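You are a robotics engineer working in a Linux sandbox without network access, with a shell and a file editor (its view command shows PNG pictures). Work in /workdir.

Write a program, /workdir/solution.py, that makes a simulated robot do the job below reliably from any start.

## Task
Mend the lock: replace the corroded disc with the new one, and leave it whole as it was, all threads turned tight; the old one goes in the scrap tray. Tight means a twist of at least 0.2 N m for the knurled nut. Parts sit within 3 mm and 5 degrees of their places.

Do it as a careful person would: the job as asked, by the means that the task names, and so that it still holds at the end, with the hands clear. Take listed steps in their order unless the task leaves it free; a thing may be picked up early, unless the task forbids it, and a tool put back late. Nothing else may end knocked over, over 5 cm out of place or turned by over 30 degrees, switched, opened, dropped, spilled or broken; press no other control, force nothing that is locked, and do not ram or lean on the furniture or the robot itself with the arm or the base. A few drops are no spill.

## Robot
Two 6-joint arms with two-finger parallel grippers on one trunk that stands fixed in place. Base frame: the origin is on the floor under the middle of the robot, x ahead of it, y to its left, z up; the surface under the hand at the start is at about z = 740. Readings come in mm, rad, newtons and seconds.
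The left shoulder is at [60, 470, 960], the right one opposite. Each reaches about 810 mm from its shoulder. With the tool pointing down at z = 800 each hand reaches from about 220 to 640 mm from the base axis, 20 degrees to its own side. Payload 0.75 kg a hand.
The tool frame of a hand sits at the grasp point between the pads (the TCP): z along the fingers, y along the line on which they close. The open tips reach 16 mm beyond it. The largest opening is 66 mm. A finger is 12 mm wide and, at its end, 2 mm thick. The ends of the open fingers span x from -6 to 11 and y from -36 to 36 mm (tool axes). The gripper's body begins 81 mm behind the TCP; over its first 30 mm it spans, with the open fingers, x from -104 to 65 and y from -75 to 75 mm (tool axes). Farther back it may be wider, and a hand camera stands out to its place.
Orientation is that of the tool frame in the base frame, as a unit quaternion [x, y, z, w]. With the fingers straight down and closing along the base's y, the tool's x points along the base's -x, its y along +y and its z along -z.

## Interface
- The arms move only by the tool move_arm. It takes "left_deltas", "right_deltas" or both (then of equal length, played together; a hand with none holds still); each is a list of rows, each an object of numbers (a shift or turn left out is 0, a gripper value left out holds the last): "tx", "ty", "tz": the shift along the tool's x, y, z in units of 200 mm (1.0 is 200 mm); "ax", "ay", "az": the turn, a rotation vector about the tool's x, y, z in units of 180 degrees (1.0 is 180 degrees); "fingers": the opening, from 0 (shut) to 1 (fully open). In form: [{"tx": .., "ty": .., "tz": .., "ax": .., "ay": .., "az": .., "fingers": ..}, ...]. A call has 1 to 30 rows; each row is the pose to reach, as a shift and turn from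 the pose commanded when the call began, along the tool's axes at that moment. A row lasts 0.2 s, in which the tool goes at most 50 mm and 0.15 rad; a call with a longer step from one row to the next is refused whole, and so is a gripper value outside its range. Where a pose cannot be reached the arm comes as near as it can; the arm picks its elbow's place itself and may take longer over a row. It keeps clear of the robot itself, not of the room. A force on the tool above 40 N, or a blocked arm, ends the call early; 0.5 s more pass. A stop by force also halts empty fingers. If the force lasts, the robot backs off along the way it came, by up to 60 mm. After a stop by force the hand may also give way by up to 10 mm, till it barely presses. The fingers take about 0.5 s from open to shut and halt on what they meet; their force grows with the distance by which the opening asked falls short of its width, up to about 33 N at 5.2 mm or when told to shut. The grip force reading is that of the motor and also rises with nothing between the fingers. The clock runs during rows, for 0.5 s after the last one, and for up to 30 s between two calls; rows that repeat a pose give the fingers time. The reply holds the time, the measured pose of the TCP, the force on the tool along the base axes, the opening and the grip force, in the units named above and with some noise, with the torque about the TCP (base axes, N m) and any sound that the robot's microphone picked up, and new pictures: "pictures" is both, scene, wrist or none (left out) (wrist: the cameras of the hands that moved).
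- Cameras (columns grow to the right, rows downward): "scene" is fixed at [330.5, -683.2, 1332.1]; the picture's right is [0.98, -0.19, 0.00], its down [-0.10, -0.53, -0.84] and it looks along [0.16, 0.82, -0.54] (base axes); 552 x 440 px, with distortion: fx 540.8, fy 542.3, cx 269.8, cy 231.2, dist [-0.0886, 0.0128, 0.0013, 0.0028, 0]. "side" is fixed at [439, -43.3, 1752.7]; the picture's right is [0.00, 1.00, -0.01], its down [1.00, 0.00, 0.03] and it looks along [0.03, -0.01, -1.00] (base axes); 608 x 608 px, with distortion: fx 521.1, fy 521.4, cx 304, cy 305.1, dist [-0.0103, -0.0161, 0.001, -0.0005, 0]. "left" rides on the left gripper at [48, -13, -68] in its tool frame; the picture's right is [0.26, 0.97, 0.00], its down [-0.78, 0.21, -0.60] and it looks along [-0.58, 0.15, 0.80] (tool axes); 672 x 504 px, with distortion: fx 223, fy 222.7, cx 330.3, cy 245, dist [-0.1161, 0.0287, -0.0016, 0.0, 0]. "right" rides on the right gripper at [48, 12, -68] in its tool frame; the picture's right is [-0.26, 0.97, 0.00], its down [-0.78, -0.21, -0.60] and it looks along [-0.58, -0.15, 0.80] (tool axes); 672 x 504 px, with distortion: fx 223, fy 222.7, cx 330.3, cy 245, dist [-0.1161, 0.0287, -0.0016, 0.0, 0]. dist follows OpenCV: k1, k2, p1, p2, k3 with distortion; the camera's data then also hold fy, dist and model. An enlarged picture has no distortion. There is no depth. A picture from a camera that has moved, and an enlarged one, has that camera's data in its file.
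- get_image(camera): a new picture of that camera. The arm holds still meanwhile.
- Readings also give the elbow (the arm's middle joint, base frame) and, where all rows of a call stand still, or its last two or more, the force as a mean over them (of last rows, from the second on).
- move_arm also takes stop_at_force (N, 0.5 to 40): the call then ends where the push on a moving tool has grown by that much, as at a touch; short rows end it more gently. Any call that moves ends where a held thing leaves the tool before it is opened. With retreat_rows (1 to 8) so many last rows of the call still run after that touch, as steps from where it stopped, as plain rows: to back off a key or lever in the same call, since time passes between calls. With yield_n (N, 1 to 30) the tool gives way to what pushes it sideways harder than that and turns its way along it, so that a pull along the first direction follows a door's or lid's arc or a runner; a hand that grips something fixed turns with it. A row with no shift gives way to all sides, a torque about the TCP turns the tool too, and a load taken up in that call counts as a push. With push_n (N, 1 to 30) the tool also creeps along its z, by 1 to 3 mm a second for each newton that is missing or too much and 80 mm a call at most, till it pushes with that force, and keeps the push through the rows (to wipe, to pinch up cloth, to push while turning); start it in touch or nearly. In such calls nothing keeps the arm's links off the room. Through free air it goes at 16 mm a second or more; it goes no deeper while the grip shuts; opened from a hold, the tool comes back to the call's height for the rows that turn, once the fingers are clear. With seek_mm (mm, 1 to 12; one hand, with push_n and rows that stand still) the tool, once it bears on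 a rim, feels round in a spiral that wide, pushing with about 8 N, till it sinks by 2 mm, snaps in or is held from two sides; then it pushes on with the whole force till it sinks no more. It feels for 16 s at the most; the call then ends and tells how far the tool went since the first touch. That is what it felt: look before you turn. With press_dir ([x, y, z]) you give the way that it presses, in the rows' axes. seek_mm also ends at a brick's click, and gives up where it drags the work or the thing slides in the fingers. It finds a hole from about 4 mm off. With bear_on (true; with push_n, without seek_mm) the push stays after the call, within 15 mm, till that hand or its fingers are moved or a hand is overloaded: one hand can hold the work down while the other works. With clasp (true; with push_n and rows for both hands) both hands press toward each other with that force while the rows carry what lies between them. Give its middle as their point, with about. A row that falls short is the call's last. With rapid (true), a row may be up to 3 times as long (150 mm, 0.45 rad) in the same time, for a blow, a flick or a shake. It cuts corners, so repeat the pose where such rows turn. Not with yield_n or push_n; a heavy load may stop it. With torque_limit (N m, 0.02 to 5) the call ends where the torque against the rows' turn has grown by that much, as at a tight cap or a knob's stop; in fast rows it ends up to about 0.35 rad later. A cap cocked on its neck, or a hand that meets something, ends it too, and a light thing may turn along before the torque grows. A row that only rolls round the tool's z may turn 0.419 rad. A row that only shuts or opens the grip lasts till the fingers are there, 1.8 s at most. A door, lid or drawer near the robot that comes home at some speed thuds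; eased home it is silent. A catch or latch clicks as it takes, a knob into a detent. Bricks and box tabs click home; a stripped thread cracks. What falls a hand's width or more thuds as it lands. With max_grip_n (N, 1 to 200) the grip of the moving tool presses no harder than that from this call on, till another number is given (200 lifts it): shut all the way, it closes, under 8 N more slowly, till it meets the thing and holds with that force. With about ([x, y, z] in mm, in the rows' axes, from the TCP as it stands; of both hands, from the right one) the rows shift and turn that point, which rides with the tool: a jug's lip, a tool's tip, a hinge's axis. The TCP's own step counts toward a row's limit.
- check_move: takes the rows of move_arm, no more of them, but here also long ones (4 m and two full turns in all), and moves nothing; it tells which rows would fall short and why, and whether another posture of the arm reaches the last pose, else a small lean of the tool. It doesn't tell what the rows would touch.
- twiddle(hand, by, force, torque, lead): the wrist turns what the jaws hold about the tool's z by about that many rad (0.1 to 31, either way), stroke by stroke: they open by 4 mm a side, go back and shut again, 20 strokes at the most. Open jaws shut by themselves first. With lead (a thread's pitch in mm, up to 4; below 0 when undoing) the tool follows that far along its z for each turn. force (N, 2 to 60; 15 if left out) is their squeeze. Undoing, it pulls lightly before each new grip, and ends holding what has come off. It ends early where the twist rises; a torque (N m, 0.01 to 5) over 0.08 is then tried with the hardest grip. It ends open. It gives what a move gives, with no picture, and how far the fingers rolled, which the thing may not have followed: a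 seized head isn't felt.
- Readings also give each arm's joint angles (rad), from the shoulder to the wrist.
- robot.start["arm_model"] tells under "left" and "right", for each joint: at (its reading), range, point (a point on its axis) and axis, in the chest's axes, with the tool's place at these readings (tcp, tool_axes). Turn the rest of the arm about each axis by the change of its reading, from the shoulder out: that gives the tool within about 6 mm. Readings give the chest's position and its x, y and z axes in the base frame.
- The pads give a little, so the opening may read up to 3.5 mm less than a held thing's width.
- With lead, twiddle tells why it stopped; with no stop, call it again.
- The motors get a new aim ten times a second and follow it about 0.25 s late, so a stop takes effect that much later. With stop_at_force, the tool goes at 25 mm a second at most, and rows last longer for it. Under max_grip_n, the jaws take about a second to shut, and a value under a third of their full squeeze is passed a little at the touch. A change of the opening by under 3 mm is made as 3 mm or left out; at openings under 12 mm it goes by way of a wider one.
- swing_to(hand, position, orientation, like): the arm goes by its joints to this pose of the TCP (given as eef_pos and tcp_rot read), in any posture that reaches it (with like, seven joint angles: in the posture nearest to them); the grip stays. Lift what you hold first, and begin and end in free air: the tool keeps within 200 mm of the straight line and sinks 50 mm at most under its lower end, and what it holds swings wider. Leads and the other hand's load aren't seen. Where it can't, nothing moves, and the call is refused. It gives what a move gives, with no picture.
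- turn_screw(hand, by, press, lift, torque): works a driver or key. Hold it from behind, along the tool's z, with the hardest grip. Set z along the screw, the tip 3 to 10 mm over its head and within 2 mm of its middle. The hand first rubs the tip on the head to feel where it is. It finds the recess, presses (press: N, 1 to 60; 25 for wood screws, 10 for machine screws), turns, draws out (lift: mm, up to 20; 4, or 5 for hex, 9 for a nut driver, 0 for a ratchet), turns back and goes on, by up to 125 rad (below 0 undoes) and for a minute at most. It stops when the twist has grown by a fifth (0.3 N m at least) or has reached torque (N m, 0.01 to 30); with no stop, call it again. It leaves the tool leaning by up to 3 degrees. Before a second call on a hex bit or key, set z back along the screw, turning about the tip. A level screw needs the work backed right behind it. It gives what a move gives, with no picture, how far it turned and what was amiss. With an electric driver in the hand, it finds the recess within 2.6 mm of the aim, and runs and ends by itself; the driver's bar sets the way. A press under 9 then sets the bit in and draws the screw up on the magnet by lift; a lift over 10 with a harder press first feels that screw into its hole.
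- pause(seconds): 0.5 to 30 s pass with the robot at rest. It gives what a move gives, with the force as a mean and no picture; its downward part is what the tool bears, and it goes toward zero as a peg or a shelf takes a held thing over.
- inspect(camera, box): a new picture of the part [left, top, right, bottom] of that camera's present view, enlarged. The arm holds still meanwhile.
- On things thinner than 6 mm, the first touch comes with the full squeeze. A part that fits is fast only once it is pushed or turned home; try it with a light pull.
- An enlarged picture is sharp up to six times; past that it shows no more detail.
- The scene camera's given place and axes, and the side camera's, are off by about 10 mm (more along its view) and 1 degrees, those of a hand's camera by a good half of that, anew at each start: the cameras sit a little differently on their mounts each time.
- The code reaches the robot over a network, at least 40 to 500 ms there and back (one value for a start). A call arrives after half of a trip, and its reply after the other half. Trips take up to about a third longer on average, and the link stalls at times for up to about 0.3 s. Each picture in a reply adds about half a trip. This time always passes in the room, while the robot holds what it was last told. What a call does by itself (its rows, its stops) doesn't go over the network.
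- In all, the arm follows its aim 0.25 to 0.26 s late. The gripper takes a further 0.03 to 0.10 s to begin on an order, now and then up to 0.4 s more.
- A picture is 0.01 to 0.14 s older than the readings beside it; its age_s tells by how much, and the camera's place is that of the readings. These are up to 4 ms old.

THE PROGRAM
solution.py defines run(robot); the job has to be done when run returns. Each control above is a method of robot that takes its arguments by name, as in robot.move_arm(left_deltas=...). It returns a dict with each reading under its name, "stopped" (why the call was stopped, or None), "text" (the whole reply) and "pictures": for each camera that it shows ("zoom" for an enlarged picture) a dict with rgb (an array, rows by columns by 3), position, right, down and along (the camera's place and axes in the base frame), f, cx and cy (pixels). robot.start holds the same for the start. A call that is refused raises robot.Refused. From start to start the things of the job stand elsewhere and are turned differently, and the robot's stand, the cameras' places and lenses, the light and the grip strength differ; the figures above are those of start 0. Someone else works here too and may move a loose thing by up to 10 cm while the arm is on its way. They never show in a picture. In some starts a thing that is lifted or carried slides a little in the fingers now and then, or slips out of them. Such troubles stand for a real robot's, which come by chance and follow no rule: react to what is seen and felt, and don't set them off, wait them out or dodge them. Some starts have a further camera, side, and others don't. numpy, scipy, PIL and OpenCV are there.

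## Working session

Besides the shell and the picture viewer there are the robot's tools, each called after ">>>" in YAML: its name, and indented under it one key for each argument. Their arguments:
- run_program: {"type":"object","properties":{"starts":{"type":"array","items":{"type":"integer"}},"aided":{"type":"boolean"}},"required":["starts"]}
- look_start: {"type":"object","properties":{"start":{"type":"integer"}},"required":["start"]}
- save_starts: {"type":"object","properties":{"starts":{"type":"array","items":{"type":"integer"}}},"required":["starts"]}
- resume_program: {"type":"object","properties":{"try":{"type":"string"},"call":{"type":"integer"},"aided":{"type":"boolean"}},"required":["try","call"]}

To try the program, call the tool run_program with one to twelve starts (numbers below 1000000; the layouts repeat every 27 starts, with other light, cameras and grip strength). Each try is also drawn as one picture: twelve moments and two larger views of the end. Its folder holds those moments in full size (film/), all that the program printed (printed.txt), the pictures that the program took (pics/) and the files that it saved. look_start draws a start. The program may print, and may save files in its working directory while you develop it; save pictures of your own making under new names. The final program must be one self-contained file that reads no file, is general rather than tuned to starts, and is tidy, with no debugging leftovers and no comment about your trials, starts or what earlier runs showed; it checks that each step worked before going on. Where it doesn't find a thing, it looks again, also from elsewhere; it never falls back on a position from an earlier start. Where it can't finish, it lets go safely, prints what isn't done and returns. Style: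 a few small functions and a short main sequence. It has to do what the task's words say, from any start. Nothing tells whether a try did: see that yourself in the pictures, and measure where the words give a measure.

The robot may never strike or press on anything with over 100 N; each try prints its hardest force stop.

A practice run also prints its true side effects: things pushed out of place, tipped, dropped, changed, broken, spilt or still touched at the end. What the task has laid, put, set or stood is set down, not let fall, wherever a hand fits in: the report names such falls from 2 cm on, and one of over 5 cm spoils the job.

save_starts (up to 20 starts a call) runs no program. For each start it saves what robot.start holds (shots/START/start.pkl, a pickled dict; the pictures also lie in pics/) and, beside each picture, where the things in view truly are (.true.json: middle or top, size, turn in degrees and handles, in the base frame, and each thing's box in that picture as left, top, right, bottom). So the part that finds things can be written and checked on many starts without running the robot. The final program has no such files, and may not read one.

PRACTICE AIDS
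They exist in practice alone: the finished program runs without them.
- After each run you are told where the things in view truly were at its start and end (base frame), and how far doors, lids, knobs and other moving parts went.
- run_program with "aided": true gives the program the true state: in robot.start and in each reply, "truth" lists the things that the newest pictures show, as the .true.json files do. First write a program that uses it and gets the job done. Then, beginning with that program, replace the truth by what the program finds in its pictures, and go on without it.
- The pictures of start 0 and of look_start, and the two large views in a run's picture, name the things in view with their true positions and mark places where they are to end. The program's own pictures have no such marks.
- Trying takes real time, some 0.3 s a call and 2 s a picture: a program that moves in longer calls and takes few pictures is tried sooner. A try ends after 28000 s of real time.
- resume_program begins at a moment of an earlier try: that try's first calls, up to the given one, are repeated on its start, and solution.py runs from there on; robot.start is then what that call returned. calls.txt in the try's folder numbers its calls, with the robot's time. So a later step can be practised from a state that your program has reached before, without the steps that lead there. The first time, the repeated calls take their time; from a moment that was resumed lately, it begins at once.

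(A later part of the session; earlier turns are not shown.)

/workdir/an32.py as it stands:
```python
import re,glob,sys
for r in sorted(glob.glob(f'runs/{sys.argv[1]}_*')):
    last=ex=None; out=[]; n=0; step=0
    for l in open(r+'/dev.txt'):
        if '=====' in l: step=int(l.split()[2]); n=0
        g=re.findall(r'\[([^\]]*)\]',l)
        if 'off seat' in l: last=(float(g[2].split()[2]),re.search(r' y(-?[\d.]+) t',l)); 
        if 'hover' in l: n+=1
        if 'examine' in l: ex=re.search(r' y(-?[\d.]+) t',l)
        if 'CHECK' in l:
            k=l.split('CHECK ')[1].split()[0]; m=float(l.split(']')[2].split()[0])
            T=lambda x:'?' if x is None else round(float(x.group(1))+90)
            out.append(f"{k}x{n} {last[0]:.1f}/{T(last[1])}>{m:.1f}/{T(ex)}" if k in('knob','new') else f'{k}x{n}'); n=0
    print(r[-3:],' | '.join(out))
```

>>> run_program:
  starts: [248,259,251,255,262,265,249,250,252,253,256,257]
  aided: true

```text
start 248: the program ran to its end; ended at 1137 s after 577 calls; force stops 0; side effects: none; picture: runs/033_start248/film.png
truly, at the start (base frame, mm): disc middle [553.0, 17.0, 746.0], turned -146.0 degrees; lock cover middle [467.0, 22.0, 781.0], turned -90.0 degrees; knurled nut middle [467.0, -52.0, 797.0], turned -90.0 degrees; lock knob middle [467.0, 95.0, 799.0], turned -90.0 degrees; lock knob middle [467.0, 49.0, 799.0], turned -90.0 degrees; lock knob middle [467.0, 3.0, 799.0], turned -90.0 degrees; scrap top [411.0, 283.0, 744.0], turned -126.0 degrees; scrap tray middle [411.0, 283.0, 751.0], turned -126.0 degrees; leaflet middle [745.0, 18.0, 873.0], turned -107.0 degrees
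truly, at the end (base frame, mm): disc middle [467.0, 48.0, 779.0], turned -91.0 degrees; lock cover middle [467.0, 22.0, 781.0], turned -90.0 degrees; knurled nut middle [486.0, -59.0, 803.0], turned -30.0 degrees; lock knob middle [329.0, 181.0, 748.0], turned -92.0 degrees; lock knob middle [318.0, 110.0, 748.0], turned -91.0 degrees; lock knob middle [511.0, 218.0, 748.0], turned -50.0 degrees; scrap tray middle [411.0, 283.0, 751.0], turned -126.0 degrees
Gave up: no hand gets at the nut. Not done: screw the nut tight; press on knob 1; press on knob 2; press on knob 3.

start 259: the program ran to its end; ended at 838 s after 472 calls; force stops 0; side effects: none; picture: runs/033_start259/film.png
truly, at the start (base frame, mm): disc middle [557.0, 17.0, 746.0], turned -46.0 degrees; lock cover middle [467.0, 22.0, 781.0], turned -90.0 degrees; knurled nut middle [467.0, -52.0, 797.0], turned -90.0 degrees; lock knob middle [467.0, 95.0, 799.0], turned -90.0 degrees; lock knob middle [467.0, 49.0, 799.0], turned -90.0 degrees; lock knob middle [467.0, 3.0, 799.0], turned -90.0 degrees; scrap top [410.0, 278.0, 744.0], turned -85.0 degrees; scrap tray middle [410.0, 278.0, 751.0], turned -85.0 degrees
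truly, at the end (base frame, mm): disc middle [467.0, 95.0, 779.0], turned -90.0 degrees; disc middle [557.0, 17.0, 746.0], turned -46.0 degrees; disc middle [467.0, 3.0, 779.0], turned -90.0 degrees; lock cover middle [580.0, 192.0, 749.0], turned -50.0 degrees; knurled nut middle [361.0, -194.0, 747.0], turned 110.0 degrees; lock knob middle [310.0, 215.0, 748.0], turned -109.0 degrees; lock knob middle [359.0, 154.0, 748.0], turned -88.0 degrees; lock knob middle [325.0, 84.0, 748.0], turned -128.0 degrees; corroded disc middle [412.0, 280.0, 750.0], turned -83.0 degrees; scrap top [409.0, 278.0, 744.0], turned -85.0 degrees; scrap tray middle [409.0, 278.0, 751.0], turned -85.0 degrees
Gave up: the new disc can't be taken. Not done: put on the new disc; put on the cover; screw the nut tight; press on knob 1; press on knob 2; press on knob 3.

start 251: the program ran to its end; ended at 1456 s after 985 calls; force stops 1, the hardest at 42 N; side effects: none; picture: runs/033_start251/film.png
truly, at the start (base frame, mm): disc middle [559.0, 113.0, 746.0], turned -176.0 degrees; lock cover middle [467.0, 22.0, 781.0], turned -90.0 degrees; knurled nut middle [467.0, -52.0, 797.0], turned -90.0 degrees; lock knob middle [467.0, 95.0, 799.0], turned -90.0 degrees; lock knob middle [467.0, 49.0, 799.0], turned -90.0 degrees; lock knob middle [467.0, 3.0, 799.0], turned -90.0 degrees; scrap top [385.0, 306.0, 744.0], turned -76.0 degrees; scrap tray middle [385.0, 306.0, 751.0], turned -76.0 degrees
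truly, at the end (base frame, mm): disc middle [466.0, 48.0, 779.0], turned -91.0 degrees; lock cover middle [466.0, 22.0, 781.0], turned -90.0 degrees; knurled nut middle [467.0, -52.0, 797.0], turned 65.0 degrees; lock knob middle [467.0, 94.0, 799.0], turned -90.0 degrees; lock knob middle [467.0, 49.0, 799.0], turned -89.0 degrees; lock knob middle [467.0, 3.0, 799.0], turned -87.0 degrees; corroded disc middle [384.0, 300.0, 750.0], turned -7.0 degrees; scrap top [385.0, 306.0, 744.0], turned -76.0 degrees; scrap tray middle [385.0, 306.0, 751.0], turned -76.0 degrees
The lock is mended.

start 255: the program ran to its end; ended at 1168 s after 662 calls; force stops 0; side effects: none; picture: runs/033_start255/film.png
truly, at the start (base frame, mm): disc middle [564.0, -82.0, 746.0], turned 159.0 degrees; lock cover middle [467.0, 22.0, 781.0], turned -90.0 degrees; knurled nut middle [467.0, -52.0, 797.0], turned -90.0 degrees; lock knob middle [467.0, 95.0, 799.0], turned -90.0 degrees; lock knob middle [467.0, 49.0, 799.0], turned -90.0 degrees; lock knob middle [467.0, 3.0, 799.0], turned -90.0 degrees; scrap top [374.0, 270.0, 744.0], turned -74.0 degrees; scrap tray middle [374.0, 270.0, 751.0], turned -74.0 degrees
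truly, at the end (base frame, mm): disc middle [467.0, 95.0, 779.0], turned -90.0 degrees; disc middle [468.0, 48.0, 779.0], turned -90.0 degrees; disc middle [467.0, 3.0, 779.0], turned -90.0 degrees; lock cover middle [467.0, 22.0, 781.0], turned -90.0 degrees; knurled nut middle [467.0, -52.0, 797.0], turned 82.0 degrees; lock knob middle [467.0, 94.0, 799.0], turned -91.0 degrees; lock knob middle [467.0, 49.0, 799.0], turned -91.0 degrees; lock knob middle [467.0, 2.0, 799.0], turned -91.0 degrees; corroded disc middle [377.0, 271.0, 750.0], turned -99.0 degrees; scrap top [374.0, 270.0, 744.0], turned -74.0 degrees; scrap tray middle [374.0, 270.0, 751.0], turned -74.0 degrees
The lock is mended.

start 262: the program ran to its end; ended at 1119 s after 638 calls; force stops 0; side effects: none; picture: runs/033_start262/film.png
truly, at the start (base frame, mm): disc middle [615.0, -213.0, 746.0], turned 58.0 degrees; lock cover middle [467.0, 22.0, 781.0], turned -90.0 degrees; knurled nut middle [467.0, -52.0, 797.0], turned -90.0 degrees; lock knob middle [467.0, 95.0, 799.0], turned -90.0 degrees; lock knob middle [467.0, 49.0, 799.0], turned -90.0 degrees; lock knob middle [467.0, 3.0, 799.0], turned -90.0 degrees; scrap top [437.0, 287.0, 744.0], turned -96.0 degrees; scrap tray middle [437.0, 287.0, 751.0], turned -96.0 degrees; leaflet middle [731.0, 135.0, 873.0], turned -87.0 degrees
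truly, at the end (base frame, mm): disc middle [467.0, 95.0, 779.0], turned -90.0 degrees; disc middle [468.0, 48.0, 779.0], turned -90.0 degrees; disc middle [467.0, 3.0, 779.0], turned -90.0 degrees; lock cover middle [467.0, 23.0, 781.0], turned -90.0 degrees; knurled nut middle [467.0, -52.0, 797.0], turned 64.0 degrees; lock knob middle [467.0, 95.0, 799.0], turned -90.0 degrees; lock knob middle [467.0, 48.0, 799.0], turned -89.0 degrees; lock knob middle [467.0, 3.0, 799.0], turned -91.0 degrees; corroded disc middle [440.0, 284.0, 750.0], turned -77.0 degrees; scrap top [437.0, 287.0, 744.0], turned -96.0 degrees; scrap tray middle [437.0, 287.0, 751.0], turned -96.0 degrees
The lock is mended.

start 265: the program ran to its end; ended at 680 s after 417 calls; force stops 0; side effects: none; picture: runs/033_start265/film.png
truly, at the start (base frame, mm): disc middle [249.0, 56.0, 746.0], turned -113.0 degrees; lock cover middle [467.0, 22.0, 781.0], turned -90.0 degrees; knurled nut middle [467.0, -52.0, 797.0], turned -90.0 degrees; lock knob middle [467.0, 95.0, 799.0], turned -90.0 degrees; lock knob middle [467.0, 49.0, 799.0], turned -90.0 degrees; lock knob middle [467.0, 3.0, 799.0], turned -90.0 degrees; scrap top [434.0, 269.0, 744.0], turned -104.0 degrees; scrap tray middle [434.0, 269.0, 751.0], turned -104.0 degrees
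truly, at the end (base frame, mm): disc middle [467.0, 49.0, 779.0], turned -90.0 degrees; lock cover middle [468.0, 22.0, 781.0], turned -90.0 degrees; knurled nut middle [470.0, -73.0, 803.0], turned 73.0 degrees; lock knob middle [316.0, 225.0, 748.0], turned -71.0 degrees; lock knob middle [340.0, 153.0, 748.0], turned -91.0 degrees; lock knob middle [335.0, -231.0, 748.0], turned -170.0 degrees; corroded disc middle [436.0, 269.0, 750.0], turned -34.0 degrees; scrap top [434.0, 269.0, 744.0], turned -104.0 degrees; scrap tray middle [434.0, 269.0, 751.0], turned -104.0 degrees
Gave up: the lock does not look as it should. Not done: screw the nut tight; press on knob 1; press on knob 2; press on knob 3.

start 249: the program ran to its end; ended at 1152 s after 762 calls; force stops 0; side effects: none; picture: runs/033_start249/film.png
truly, at the start (base frame, mm): disc middle [329.0, -19.0, 746.0], turned -92.0 degrees; lock cover middle [467.0, 72.0, 781.0], turned -90.0 degrees; knurled nut middle [467.0, -2.0, 797.0], turned -90.0 degrees; lock knob middle [467.0, 144.0, 799.0], turned -90.0 degrees; lock knob middle [467.0, 98.0, 799.0], turned -90.0 degrees; lock knob middle [467.0, 53.0, 799.0], turned -90.0 degrees; scrap top [413.0, 360.0, 744.0], turned -115.0 degrees; scrap tray middle [413.0, 360.0, 751.0], turned -115.0 degrees
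truly, at the end (base frame, mm): disc middle [467.0, 98.0, 779.0], turned -89.0 degrees; lock cover middle [466.0, 73.0, 781.0], turned -90.0 degrees; knurled nut middle [467.0, -2.0, 797.0], turned 65.0 degrees; lock knob middle [467.0, 145.0, 799.0], turned -90.0 degrees; lock knob middle [467.0, 99.0, 799.0], turned -90.0 degrees; lock knob middle [467.0, 52.0, 799.0], turned -88.0 degrees; corroded disc middle [414.0, 358.0, 750.0], turned -76.0 degrees; scrap top [413.0, 360.0, 744.0], turned -115.0 degrees; scrap tray middle [413.0, 360.0, 751.0], turned -115.0 degrees
The lock is mended.

start 250: the program ran to its end; ended at 1084 s after 667 calls; force stops 0; side effects: none; picture: runs/033_start250/film.png
truly, at the start (base frame, mm): disc middle [458.0, -182.0, 746.0], turned -117.0 degrees; lock cover middle [467.0, 22.0, 781.0], turned -90.0 degrees; knurled nut middle [467.0, -52.0, 797.0], turned -90.0 degrees; lock knob middle [467.0, 95.0, 799.0], turned -90.0 degrees; lock knob middle [467.0, 49.0, 799.0], turned -90.0 degrees; lock knob middle [467.0, 3.0, 799.0], turned -90.0 degrees; scrap top [440.0, 276.0, 744.0], turned -55.0 degrees; scrap tray middle [440.0, 276.0, 751.0], turned -55.0 degrees; leaflet middle [750.0, 49.0, 873.0], turned -94.0 degrees
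truly, at the end (base frame, mm): disc middle [467.0, 49.0, 779.0], turned -90.0 degrees; lock cover middle [466.0, 23.0, 781.0], turned -90.0 degrees; knurled nut middle [467.0, -52.0, 797.0], turned 75.0 degrees; lock knob middle [467.0, 95.0, 799.0], turned -90.0 degrees; lock knob middle [467.0, 48.0, 799.0], turned -89.0 degrees; lock knob middle [467.0, 3.0, 799.0], turned -89.0 degrees; corroded disc middle [443.0, 276.0, 750.0], turned -55.0 degrees; scrap top [440.0, 276.0, 744.0], turned -55.0 degrees; scrap tray middle [440.0, 276.0, 751.0], turned -55.0 degrees
The lock is mended.

start 252: the program ran to its end; ended at 921 s after 474 calls; force stops 0; side effects: none; picture: runs/033_start252/film.png
truly, at the start (base frame, mm): disc middle [267.0, -39.0, 746.0], turned 79.0 degrees; lock cover middle [467.0, 23.0, 781.0], turned -90.0 degrees; knurled nut middle [467.0, -51.0, 797.0], turned -90.0 degrees; lock knob middle [467.0, 95.0, 799.0], turned -90.0 degrees; lock knob middle [467.0, 49.0, 799.0], turned -90.0 degrees; lock knob middle [467.0, 3.0, 799.0], turned -90.0 degrees; scrap top [448.0, 292.0, 744.0], turned -89.0 degrees; scrap tray middle [448.0, 292.0, 751.0], turned -89.0 degrees; leaflet middle [691.0, 149.0, 873.0], turned -108.0 degrees
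truly, at the end (base frame, mm): disc middle [467.0, 95.0, 779.0], turned -90.0 degrees; disc middle [467.0, 49.0, 779.0], turned -90.0 degrees; disc middle [467.0, 3.0, 779.0], turned -90.0 degrees; lock cover middle [467.0, 23.0, 781.0], turned -90.0 degrees; knurled nut middle [479.0, -21.0, 803.0], turned 107.0 degrees; lock knob middle [341.0, 216.0, 748.0], turned -90.0 degrees; lock knob middle [328.0, 143.0, 748.0], turned -90.0 degrees; lock knob middle [354.0, 71.0, 748.0], turned -65.0 degrees; corroded disc middle [452.0, 292.0, 750.0], turned -28.0 degrees; scrap top [448.0, 292.0, 744.0], turned -89.0 degrees; scrap tray middle [448.0, 292.0, 751.0], turned -89.0 degrees
Gave up: no hand gets at the nut. Not done: screw the nut tight; press on knob 1; press on knob 2; press on knob 3.

start 253: the program ran to its end; ended at 1193 s after 749 calls; force stops 0; side effects: none; picture: runs/033_start253/film.png
truly, at the start (base frame, mm): disc middle [296.0, 94.0, 746.0], turned -15.0 degrees; lock cover middle [467.0, 22.0, 781.0], turned -90.0 degrees; knurled nut middle [467.0, -52.0, 797.0], turned -90.0 degrees; lock knob middle [467.0, 95.0, 799.0], turned -90.0 degrees; lock knob middle [467.0, 49.0, 799.0], turned -90.0 degrees; lock knob middle [467.0, 3.0, 799.0], turned -90.0 degrees; scrap top [429.0, 310.0, 744.0], turned -58.0 degrees; scrap tray middle [429.0, 310.0, 751.0], turned -58.0 degrees
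truly, at the end (base frame, mm): disc middle [467.0, 95.0, 779.0], turned -90.0 degrees; disc middle [467.0, 48.0, 779.0], turned -90.0 degrees; disc middle [467.0, 3.0, 779.0], turned -90.0 degrees; lock cover middle [467.0, 22.0, 781.0], turned -90.0 degrees; knurled nut middle [467.0, -52.0, 797.0], turned 75.0 degrees; lock knob middle [467.0, 94.0, 799.0], turned -90.0 degrees; lock knob middle [467.0, 49.0, 799.0], turned -89.0 degrees; lock knob middle [467.0, 2.0, 799.0], turned -90.0 degrees; corroded disc middle [433.0, 309.0, 750.0], turned -8.0 degrees; scrap top [429.0, 310.0, 744.0], turned -58.0 degrees; scrap tray middle [429.0, 310.0, 751.0], turned -58.0 degrees
The lock is mended.

start 256: the program ran to its end; ended at 1800 s after 1095 calls; force stops 0; side effects: none; picture: runs/033_start256/film.png
truly, at the start (base frame, mm): disc middle [289.0, -123.0, 746.0], turned 163.0 degrees; lock cover middle [467.0, 22.0, 781.0], turned -90.0 degrees; knurled nut middle [467.0, -52.0, 797.0], turned -90.0 degrees; lock knob middle [467.0, 95.0, 799.0], turned -90.0 degrees; lock knob middle [467.0, 49.0, 799.0], turned -90.0 degrees; lock knob middle [467.0, 3.0, 799.0], turned -90.0 degrees; scrap top [508.0, 335.0, 744.0], turned -91.0 degrees; scrap tray middle [508.0, 335.0, 751.0], turned -91.0 degrees
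truly, at the end (base frame, mm): disc middle [467.0, 49.0, 779.0], turned -90.0 degrees; lock cover middle [468.0, 22.0, 781.0], turned -90.0 degrees; knurled nut middle [467.0, -52.0, 797.0], turned 73.0 degrees; lock knob middle [467.0, 95.0, 799.0], turned -90.0 degrees; lock knob middle [467.0, 48.0, 799.0], turned -89.0 degrees; lock knob middle [467.0, 2.0, 799.0], turned -89.0 degrees; corroded disc middle [512.0, 331.0, 750.0], turned -53.0 degrees; scrap top [510.0, 335.0, 744.0], turned -91.0 degrees; scrap tray middle [510.0, 335.0, 751.0], turned -91.0 degrees
The lock is mended.

start 257: the program ran to its end; ended at 1419 s after 729 calls; force stops 0; side effects: none; picture: runs/033_start257/film.png
truly, at the start (base frame, mm): disc middle [422.0, -163.0, 746.0], turned 141.0 degrees; lock cover middle [467.0, 22.0, 781.0], turned -90.0 degrees; knurled nut middle [467.0, -52.0, 797.0], turned -90.0 degrees; lock knob middle [467.0, 95.0, 799.0], turned -90.0 degrees; lock knob middle [467.0, 49.0, 799.0], turned -90.0 degrees; lock knob middle [467.0, 3.0, 799.0], turned -90.0 degrees; scrap top [532.0, 271.0, 744.0], turned -114.0 degrees; scrap tray middle [532.0, 271.0, 751.0], turned -114.0 degrees
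truly, at the end (base frame, mm): disc middle [467.0, 95.0, 779.0], turned -90.0 degrees; disc middle [467.0, 49.0, 779.0], turned -91.0 degrees; disc middle [467.0, 3.0, 779.0], turned -90.0 degrees; lock cover middle [467.0, 23.0, 781.0], turned -90.0 degrees; knurled nut middle [467.0, -52.0, 797.0], turned 74.0 degrees; lock knob middle [467.0, 95.0, 799.0], turned -90.0 degrees; lock knob middle [467.0, 48.0, 799.0], turned -90.0 degrees; lock knob middle [467.0, 2.0, 799.0], turned -90.0 degrees; corroded disc middle [536.0, 272.0, 750.0], turned -45.0 degrees; scrap top [532.0, 271.0, 744.0], turned -114.0 degrees; scrap tray middle [532.0, 271.0, 751.0], turned -114.0 degrees
The lock is mended.
```

```bash
cd /workdir; grep -E "TROUBLE|!!.*stopped" runs/033_*/dev.txt | sed 's/runs.033_start//; s/.dev.txt//; s/  */ /g' | cut -c1-150 | awk '{k=$1; sub(/:.*/,"",k); m=$0; sub(/^[^ ]* /,"",m); if (k m!=p) print; p=k m}'; python3 an32.py 033 | cut -c1-230
```

```text
248:[406] TROUBLE the nut slipped out of the right hand
248:[428] TROUBLE the fingers did not close on the nut
248:[529] TROUBLE the nut slipped out of the right hand
248:[547] TROUBLE no hand gets at the nut
251:[517] TROUBLE the nut does not go on its pin
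251:[840] !! left t 1288.9 [466. 45.7 789.5] F [-3.9 3.9 2.4] w 23.8 stopped in row 2 (left hand): the force on the tool passed its limit at 42 N (the
251:[840] TROUBLE the left arm was stopped: stopped in row 2 (left hand): the force on the tool passed its limit at 42 N (the readings are from after 
252:[423] TROUBLE the nut slipped out of the right hand
252:[437] TROUBLE no hand gets at the nut
253:[188] !! right t 362.4 [ 366.8 -178.9 758.8] F [-1.9 -1.3 4.7] w 0.0 stopped in row 13 (right hand): the held thing left the tool; the commanded p
253:[188] TROUBLE the right arm was stopped: stopped in row 13 (right hand): the held thing left the tool; the commanded pose is now the measured one
256:[423] !! right t 792.0 [ 445.3 -194.2 829.5] F [-2.2 -1.7 -1.1] w 0.0 stopped in row 7 (right hand): the held thing left the tool; the commanded p
256:[423] TROUBLE the right arm was stopped: stopped in row 7 (right hand): the held thing left the tool; the commanded pose is now the measured one
256:[703] TROUBLE the nut does not go on its pin
257:[445] TROUBLE the nut does not go on its pin
259:[281] TROUBLE the new disc can't be taken
262:[263] !! right t 496.3 [ 615.4 -210. 771.4] F [ 0.4 -0.2 -3.5] w 0.0 stopped in row 9 (right hand): the held thing left the tool; the commanded po
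262:[263] TROUBLE the right arm was stopped: stopped in row 9 (right hand): the held thing left the tool; the commanded pose is now the measured one
265:[384] TROUBLE the nut slipped out of the right hand
265:[389] TROUBLE the lock does not look as it should
248 newx1 -0.4/-1>-0.3/-1 | coverx1
249 newx1 0.7/1>0.7/1 | coverx1 | nutx1 | knobx1 -0.4/0>0.3/0 | knobx7 0.7/0>0.8/0 | knobx2 1.3/2>2.8/2
250 newx1 0.5/0>0.4/0 | coverx1 | nutx3 | knobx2 1.2/0>0.7/0 | knobx3 0.6/0>1.7/1 | knobx2 0.5/1>1.3/1
251 newx2 -0.6/-1>-0.6/-1 | coverx1 | nutx10 | knobx2 1.9/1>0.2/0 | knobx7 1.2/1>1.5/1 | knobx1 1.3/1>3.5/3
252 newx1 0.0/0>0.1/0 | coverx2
253 newx2 0.1/0>0.0/0 | coverx2 | nutx3 | knobx7 0.7/0>0.3/0 | knobx1 1.2/1>1.0/1 | knobx2 -0.1/0>0.4/0
255 newx1 -0.0/0>0.0/0 | coverx1 | nutx1 | knobx1 1.0/1>-0.7/-1 | knobx1 -0.3/-1>-0.8/-1 | knobx1 -1.0/-1>-1.2/-1
256 newx1 -0.2/0>-0.1/0 | coverx1 | nutx12 | knobx1 0.1/0>0.4/0 | knobx1 0.8/1>1.4/1 | knobx5 0.8/0>0.9/1
257 newx1 -0.5/-1>-0.6/-1 | coverx1 | nutx11 | knobx1 0.4/0>0.4/0 | knobx1 0.8/0>0.2/0 | knobx1 -0.3/0>0.3/0
259 
262 newx1 0.2/0>0.1/0 | coverx1 | nutx1 | knobx1 0.3/0>0.4/0 | knobx1 -0.2/1>1.6/1 | knobx1 -0.5/-1>-1.7/-1
265 newx1 -0.3/-1>-0.2/0 | coverx1
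```

```bash
cd /workdir && ls && wc -l src/*.py && cat src/job.py
```

```text
__pycache__
an1.py
an10.py
an11.py
an12.py
an13.py
an14.py
an15.py
an16.py
an17.py
an18.py
an19.py
an2.py
an20.py
an21.py
an22.py
an23.py
an24.py
an25.py
an26.py
an27.py
an28.py
an29.py
an3.py
an30.py
an31.py
an32.py
an33.py
an34.py
an35.py
an36.py
an37.py
an38.py
an39.py
an4.py
an40.py
an41.py
an42.py
an43.py
an44.py
an45.py
an46.py
an47.py
an5.py
an6.py
an7.py
an8.py
an9.py
bak
dev.py
ds.py
dv.sh
ed.py
kin.py
list2.py
list_starts.py
mk.sh
mm.py
mont.py
old
pics
plot.py
runs
shots
solution.py
src
start0
tr.py
v
var.txt
   322 src/bench.py
    55 src/chain.py
    85 src/chart.py
    72 src/dev2.py
    39 src/devlog.py
    14 src/e0.py
    19 src/e1.py
    37 src/e10.py
    18 src/e11.py
    26 src/e12.py
    20 src/e13.py
    20 src/e14.py
     9 src/e15.py
    21 src/e16.py
    16 src/e17.py
    28 src/e18.py
    12 src/e19.py
    19 src/e2.py
    31 src/e3.py
    44 src/e4.py
    10 src/e5.py
    15 src/e6.py
    22 src/e7.py
    21 src/e8.py
    10 src/e9.py
   170 src/edges.py
    37 src/exp_base.py
   103 src/geo.py
   271 src/hand.py
   425 src/job.py
    57 src/marks.py
   178 src/parts.py
    14 src/x1.py
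  2240 total


TIGHT, PITCH = 0.48, 1.0
# Half the roll of the hand in a stroke; a stroke takes the nut from one of its flats to another.
HALF_STROKES = (1.19, 0.8, 0.4)
# Shifts (mm, mm, rad) by which a part is tried on its pin again where it has caught on the tip.
DITHERS = [(0, 0, 0)] * 3 + [(1.2 * np.cos(a), 1.2 * np.sin(a), 0.008 * np.sin(2.5 * a)) for a in np.arange(6) * 2.4]


def close_on(hand, part):
    hand.grip(0)
    if not part.kind.width - 5.5 < hand.opening < part.kind.width + 1.5:
        part.fallen = True
        raise Trouble(f"the fingers did not close on the {part.kind.name}")
    hand.part, hand.load = part, inverse(hand.now) @ part.place
    hand.load[1, 3] = 0


def let_go(hand, rise=22):
    opening, hand.part = hand.part.kind.opening, None
    hand.grip(opening)
    hand.move(raised(hand.now, rise + 8), pace=8, free=False)
    hand.move(raised(hand.now, -6), pace=8)


def lift(bench, hand):
    """Lifts what the hand has taken straight up, and sees that it has come along."""
    hand.move(raised(hand.now, 32), pace=5, free=False)
    bench.rise(hand)
    hand.part.fitted = False
    hand.see_load()


def set_down(hand, place):
    part, goal = hand.part, place @ inverse(hand.load)
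    hand.move(raised(goal, 7), pace=12)
    hand.lower(raised(goal, -14))
    lies = hand.now @ hand.load
    part.place = upright((*lies[:2, 3], place[2, 3]), yaw_of(lies))
    SAY('set down', part.kind.name, gap(place, lies)[:3], hand.force)  # DEV
    let_go(hand)


def park(bench, hand):
    """Sets what the hand holds down on the table, where that is seen to be bare."""
    for _ in range(4):
        place = bench.parking_place(hand)
        bench.travel(hand, place @ inverse(hand.load))
        near = distances(place) < hand.part.kind.proper.size[0] + 18
        taken = near & (cv2.medianBlur(votes([bench.chart(hand)], *BARE), 5) < 0)
        if taken.sum() < 12:
            return set_down(hand, place)
        SAY('TAKEN', taken.sum())  # DEV
        bench.bare &= ~taken
    raise Trouble(f"there is no bare place for the {hand.part.kind.name}")


def table_grasp(bench, part):
    """The hand and the grasp for a loose part, and whether they are as wanted or merely get hold of it."""
    obstacles, options = bench.obstacles(part), []
    yaws = np.arange(0, 360, 15) if part.kind.righted and not part.kind.oblong else [0]
    for yaw, (hand, grasp) in itertools.product(yaws, bench.wanted(part)):
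        place = part.place @ upright((0, 0, 0), np.radians(yaw))
        options.append((bench.effort(hand, place @ grasp, part.kind.opening, obstacles), place, hand, grasp))
    effort, place, hand, grasp = min(options, key=lambda option: option[0])
    if effort < 8:
        part.place = place
        return hand, grasp, True
    headings = part.kind.headings + tuple(range(-180, 180, 6)) * (not part.kind.oblong)
    return *bench.best_grasp(part.kind, part.place, bench.hands, headings, obstacles), False


def land_on(bench, hand, part, grasp):
    """Brings the open fingers down round a loose part, measuring it on the way. Tells whether they got there."""
    bench.travel(hand, part.place @ grasp, part.kind.opening)
    for height, reach in ((60, 16), (28, 8), (28, 8), (28, 8)):
        hand.move(raised(part.place @ grasp, height))
        if not bench.examine(hand, part, part.place, reach, 0.45 if part.kind.righted else 0.55):
            bench.search(part)
            return False
        part.place = raised(part.place, max(bench.table - 6 - part.place[2, 3], 0))
        goal = part.place @ grasp
        off = gap(hand.now, goal)
        if abs(off[5]) > 0.2 or np.isinf(bench.effort(hand, goal, part.kind.opening, bench.obstacles(part))):
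            return False
        if height < 30 and np.linalg.norm(off[:2]) < 3.5:
            hand.move(raised(goal, 1), pace=7)
            hand.lower(goal)
            SAY('landed', gap(goal, hand.now)[:3])  # DEV
            if np.linalg.norm(gap(hand.now, goal)[:3]) < 4:
                return True
    return False


def pick_up(bench, part):
    """Takes a loose part, following it where it has moved. Returns the hand, and the grasp if that is as wanted."""
    if part.fallen:
        bench.search(part)
    for _ in range(6):
        hand, grasp, wanted = table_grasp(bench, part)
        if land_on(bench, hand, part, grasp):
            close_on(hand, part)
            lift(bench, hand)
            return hand, grasp if wanted else None
    raise Trouble(f"the {part.kind.name} can't be taken")


def fetch(bench, part):
    """Gets a loose part into the hand that puts it on; rights it or sets it down anew where that is needed."""
    for _ in range(8):
        hand, grasp = pick_up(bench, part)
        kind = part.kind
        if grasp is not None and kind.righted is None:
            part.fallen = False
            return hand
        if grasp is not None:
            tumbled = pose(UP * kind.size[2] / 2, turn([0, TUMBLE, 0])) @ pose(-UP * kind.righted.size[2] / 2)
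            part.kind, hand.load = kind.righted, inverse(grasp) @ tumbled
        park(bench, hand)
    raise Trouble(f"the {part.kind.name} can't be taken the right way")


def on_seat(bench, hand, part):
    """Looks from close above whether a part is on its pin, and measures it."""
    bench.sight(hand, part)
    last = gap(bench.seat(part), part.place)
    part.place = bench.seat(part) @ upright(UP * np.clip(last[2], 0, part.kind.rest), last[5])
    return bench.examine(hand, part, part.place, 6) and np.linalg.norm(gap(bench.seat(part), part.place)[:2]) < 4


def grip_on_lock(bench, part):
    """Takes hold of a part on its pin. Returns the hand, or None where the part is not there."""
    hand, grasp = bench.fitting(part)
    goal = bench.seat(part) @ grasp
    bench.travel(hand, goal, part.kind.opening)
    bench.sight(hand, part, rough=True)
    hand.move(raised(goal, 24), pace=12)
    if not on_seat(bench, hand, part):
        part.fitted, part.fallen = False, True
        return None
    goal = raised(goal, max(0, gap(bench.seat(part), part.place)[2]))
    for attempt in range(3):
        if attempt:
            hand.move(raised(goal, 24), pace=8, free=False)
        hand.move(raised(goal, 1), pace=7)
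        bench.sight(hand, part)
        if np.linalg.norm(gap(hand.now, goal)[:2]) < 2.2 and hand.now[2, 3] > goal[2, 3] - 3:
            break
    hand.lower(goal)
    SAY('landed', gap(goal, hand.now)[:3])  # DEV
    part.error, part.fallen = hand.error, False
    close_on(hand, part)
    return hand


def off_seat(bench, hand):
    """How far the held part is from its seat, as seen. The cover hides the lock, so there the joints tell."""
    if hand.part.kind is not COVER:
        bench.sight(hand, hand.part)
    if not hand.see_load():
        raise Trouble(f"the {hand.part.kind.name} does not lie in the fingers as it should")
    off = gap(bench.seat(hand.part), hand.now @ hand.load)
    SAY('off seat', off[:3], np.degrees(off[3:]), hand.force, TRUTH(hand))  # DEV
    return off


def nut_pose(bench, height, roll):
    return bench.seat(bench.nut) @ upright(UP * height, roll) @ bench.fitting(bench.nut)[1]


def strokes(bench, hand, height, way):
    """Sets the open fingers round the nut again and again; gives the pose to turn it to, and the turns made by then."""
    for half in HALF_STROKES:
        if np.isfinite([hand.strain(nut_pose(bench, 0, roll)) for roll in (-half, half)]).all():
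            break
    else:
        raise Trouble("the hand can't turn the nut")
    aside = np.zeros(3)
    for count in itertools.count(1):
        hand.grip(NUT.opening)
        hand.move(nut_pose(bench, height, -way * half), spin=0.22, rapid=True)
        height = np.clip(height + way * half / np.pi * PITCH, 0, NUT.rest)
        end = pose(aside) @ nut_pose(bench, height, way * half)
        yield raised(end, -0.7), count * half / np.pi
        aside = np.clip(aside + 0.5 * gap(end, hand.now)[:3], -5, 5)
        SAY('stroke', round(height, 1), gap(end, hand.now)[:3], aside, hand.opening, hand.torque[2], TRUTH(hand))  # DEV


def spin(hand, end, force=200):
    hand.grip(0, force)
    hand.move(end, spin=0.2, rapid=True, free=False)


def unscrew(bench, hand):
    """Undoes the nut till it comes along with the hand."""
    height = max(gap(bench.seat(bench.nut), bench.nut.place)[2] - 1.5, 0)
    for _ in range(5):
        for end, turns in strokes(bench, hand, height, 1):
            spin(hand, end)
            if turns * PITCH > max(NUT.rest - height + 0.2, 0.6):
                break
        hand.grip(NUT.opening)
        hand.move(nut_pose(bench, NUT.rest, -0.5), spin=0.22, rapid=True)
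        spin(hand, nut_pose(bench, NUT.rest - 0.7, 0))
        bench.nut.place = raised(bench.seat(bench.nut), NUT.rest)
        hand.load = inverse(hand.now) @ bench.nut.place
        height = np.clip(off_seat(bench, hand)[2], 0, NUT.rest)
        easy, held = hand.aim, hand.now
        hand.move(raised(held, 11), pace=4, free=False)
        SAY('trial lift', gap(held, hand.now)[:3], hand.force)  # DEV
        if hand.force[2] > -9:
            return
        hand.send(np.linspace(hand.aim, easy, 4)[1:])
    raise Trouble("the nut does not come off")


def tighten(hand, end):
    """Turns the nut on with the hardest grip, a little at a time. Tells whether it has become tight."""
    hand.grip(0)
    twists = [0.0] * 10
    for aim in hand.aims_along(hand.course([end], 5, 0.045)):
        hand.send([aim])
        twists.append(hand.torque[2])
        SAY('tighten', hand.torque[2], round((hand.aim - hand.joints)[5] * 1e3), hand.opening, TRUTH(hand))  # DEV
        if (twists[-1] > TIGHT and twists[-2] > 0.15) or np.mean(twists[-10:]) > 0.65 * TIGHT:
            hand.send([np.r_[hand.aim[:5], hand.joints[5]]])
            return True
    return False


def screw_down(bench, hand):
    """Runs the nut down its thread with a light grip, and the last of the way slowly, till it is tight."""
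    for end, turns in strokes(bench, hand, NUT.rest, -1):
        if turns * PITCH < NUT.rest - 0.3:
            spin(hand, end, 8)
        elif tighten(hand, end):
            return
        elif turns * PITCH > NUT.rest + 2.5:
            raise Trouble("the nut does not run down tight")


def press(hand, most):
    """Presses the held part down harder and harder, up to this force, and eases off. Tells whether it snapped in."""
    easy = hand.aim
    for _ in range(most // 2):
        hand.push_down(4)
        SAY('press', hand.force, 'snap' in hand.text)  # DEV
        snapped = "snap" in hand.text
        if snapped or hand.force[2] > most:
            break
    hand.send(np.linspace(hand.aim, easy, 4)[1:])
    return snapped


def slide_on(bench, hand):
    """Lowers the held part over its pin as far as it goes by itself."""
    part, kind, aside = hand.part, hand.part.kind, np.zeros(3)

    def goal(height, shift=(0, 0, 0)):
        return pose(aside) @ bench.seat(part) @ upright((*shift[:2], height), shift[2]) @ inverse(hand.load)

    for shift in DITHERS:
        hand.move(goal(kind.catch + 26), pace=8, free=False)
        hand.move(goal(kind.catch + 16), pace=8)
        off_seat(bench, hand)
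        hand.move(goal(kind.catch + 3, shift), pace=4)
        SAY('hover', gap(goal(kind.catch + 3, shift), hand.now)[:3], hand.force)  # DEV
        hand.lower(goal(kind.rest - 5))
        off = off_seat(bench, hand)
        if kind.rest + 2.5 <= off[2] < kind.catch - 0.3 and np.linalg.norm(off[:2]) < 1.8:
            press(hand, 12)
            hand.lower(goal(kind.rest - 5))
            off = off_seat(bench, hand)
        if off[2] < kind.rest + 2.5:
            part.fitted, part.place = True, hand.now @ hand.load
            return
        aside[:2] = np.clip(aside[:2] - 0.4 * (off[:2] - carried(bench.lock, shift)[:2] + bench.lock[:2, 3]), -1.5, 1.5)
    raise Trouble(f"the {kind.name} does not go on its pin")


def take_off(bench, part):
    """Gets a part off the lock, or from where it has fallen. Returns the hand that holds it."""
    hand = grip_on_lock(bench, part) if part.fitted else None
    if hand is None:
        return fetch(bench, part)
    if part.kind is NUT:
        unscrew(bench, hand)
    lift(bench, hand)
    return hand


def set_aside(bench, part):
    park(bench, take_off(bench, part))


def put_on(bench, part):
    """Puts a part on the lock, makes it fast, and sees that it sits as it should."""
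    if part.fitted:
        set_aside(bench, part)
    hand = fetch(bench, part)
    bench.travel(hand, bench.seat(part) @ inverse(hand.load))
    if part.kind is COVER:
        hand.error = part.error
    else:
        bench.sight(hand, part, rough=True)
    slide_on(bench, hand)
    if part.kind is NUT:
        screw_down(bench, hand)
    snapped = part.kind is KNOB and press(hand, 31)
    let_go(hand)
    there = on_seat(bench, hand, part)
    off = gap(bench.seat(part), part.place)
    SAY('CHECK', part.kind.name, there, off[:3], np.degrees(off[5]).round(1), snapped)  # DEV
    loose = part.kind is KNOB and not snapped and off[2] > 0.6
    if not there or loose or off[2] > 2 or (part.kind.key is not None and abs(off[5]) > np.radians(3.5)):
        raise Trouble(f"the {part.kind.name} does not sit right")


def tell_discs(bench):
    """Tells the corroded disc from the sound ones: it is green."""
    middle = bench.discs[1]
    hand, grasp = bench.fitting(middle)
    bench.travel(hand, raised(bench.seat(middle) @ grasp, 80), DISC.opening)
    bench.sight(hand, middle, rough=True)
    view = hand.look(carried(bench.seat(middle), block(25, 70, 0, 12)))
    greens = []
    for part in bench.discs:
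        points = carried(inverse(hand.eye) @ bench.seat(part), drum((11, 9)))
        clear = ~hidden(points, hand.fingers())
        colours = view.sample(view.pixels(points)[None])[0, clear]
        greens.append(np.median(np.log(colours[:, 1] / colours[:, 0])) if clear.sum() > 8 else -1)
    SAY('greens', np.array(greens))  # DEV
    if max(greens) < np.median(greens) + 0.15:
        raise Trouble("none of the discs looks corroded")
    bench.old_disc = bench.discs[np.argmax(greens)]
    bench.old_disc.kind, bench.old_disc.fitting, bench.new_disc.offset = OLD_DISC, None, bench.old_disc.offset


def scrap(bench):
    """Lays the corroded disc in the middle of the tray."""
    part, tray = bench.old_disc, bench.tray
    hand = take_off(bench, part)
    for _ in range(5):
        places = [raised(tray.place, TRAY_FLOOR) @ upright((0, 0, 0), yaw) for yaw in np.radians(np.arange(0, 360, 10))]
        efforts = [bench.effort(hand, place @ inverse(hand.load), DISC.opening, bench.obstacles(tray)) for place in places]
        if np.isinf(min(efforts)):
            raise Trouble(f"the {hand.side} hand does not reach the tray")
        place = places[np.argmin(efforts)]
        bench.travel(hand, raised(place @ inverse(hand.load), 120))
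        if not bench.pick_out(tray, [bench.chart(hand)], 0.3):
            bench.search(tray)
        elif np.linalg.norm(gap(place, tray.place)[:2]) < 20:
            break
    else:
        raise Trouble("the tray does not stay in view")
    place[:2, 3] = tray.place[:2, 3]
    set_down(hand, place)
    bench.rise(hand)
    if not bench.pick_out(part, [bench.chart(hand)], 0.6, ["red"]) or np.linalg.norm(gap(place, part.place)[:2]) > 40:
        raise Trouble("the corroded disc is not in the tray")


def recover(bench):
    """After a step has gone wrong: leaves every part on the lock or the table, and the hands empty and clear."""
    for hand in bench.hands:
        part = hand.part
        if part is not None:
            if not part.fitted and not hand.holding:
                lies = hand.now @ hand.load
                part.kind, part.fallen = part.kind.proper, True
                part.fitted = np.linalg.norm(gap(bench.seat(part), lies)[:2]) < 12
                part.place = upright((*lies[:2, 3], bench.table + part.fitted * part.offset[2]), yaw_of(lies))
            if part.fitted or not hand.holding:
                hand.part = None
        if hand is bench.busy or hand.adrift:
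            if hand.part is None:
                hand.grip(max(hand.opening + 8, DISC.opening))
            bench.fly(hand, raised(bench.aloft(hand.now), 20 * hand.adrift), pace=10, free=False)
            if hand.adrift:
                hand.swing(hand.easy_aim(hand.joints))
            if hand.part is not None:
                park(bench, hand)


def persist(bench, step, *things):
    """Tries a step several times. Returns None once it has worked, or else what went wrong last."""
    trouble = None
    for _ in range(6):
        try:
            if trouble is not None:
                recover(bench)
            step(bench, *things)
            return None
        except Trouble as error:
            trouble = error
            SAY('TROUBLE', error)  # DEV
    return trouble


def leave(bench):
    recover(bench)
    for hand in bench.hands:
        bench.rest(hand)


def run(robot):
    bench = Bench(robot)
    steps = [("ready the hands", Bench.wake), ("find the lock, the tray and the new disc", Bench.survey),
             *[(f"take off knob {k + 1}", set_aside, knob) for k, knob in enumerate(bench.knobs)],
             ("take off the nut", set_aside, bench.nut), ("take off the cover", set_aside, bench.cover),
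             ("find the corroded disc", tell_discs), ("lay the corroded disc in the tray", scrap),
             ("put on the new disc", put_on, bench.new_disc), ("put on the cover", put_on, bench.cover),
             ("screw the nut tight", put_on, bench.nut),
             *[(f"press on knob {k + 1}", put_on, knob) for k, knob in enumerate(bench.knobs)]]
    for count, (_, step, *things) in enumerate(steps):
        if STEP(bench, count, steps): continue  # DEV
        trouble = persist(bench, step, *things)
        if trouble is not None:
            print(f"Gave up: {trouble}. Not done: " + "; ".join(name for name, *_ in steps[count:]) + ".")
            break
    else:
        print("The lock is mended.")
    trouble = persist(bench, leave)
    if trouble is not None:
        print(f"Not done: take the hands away ({trouble}).")
```

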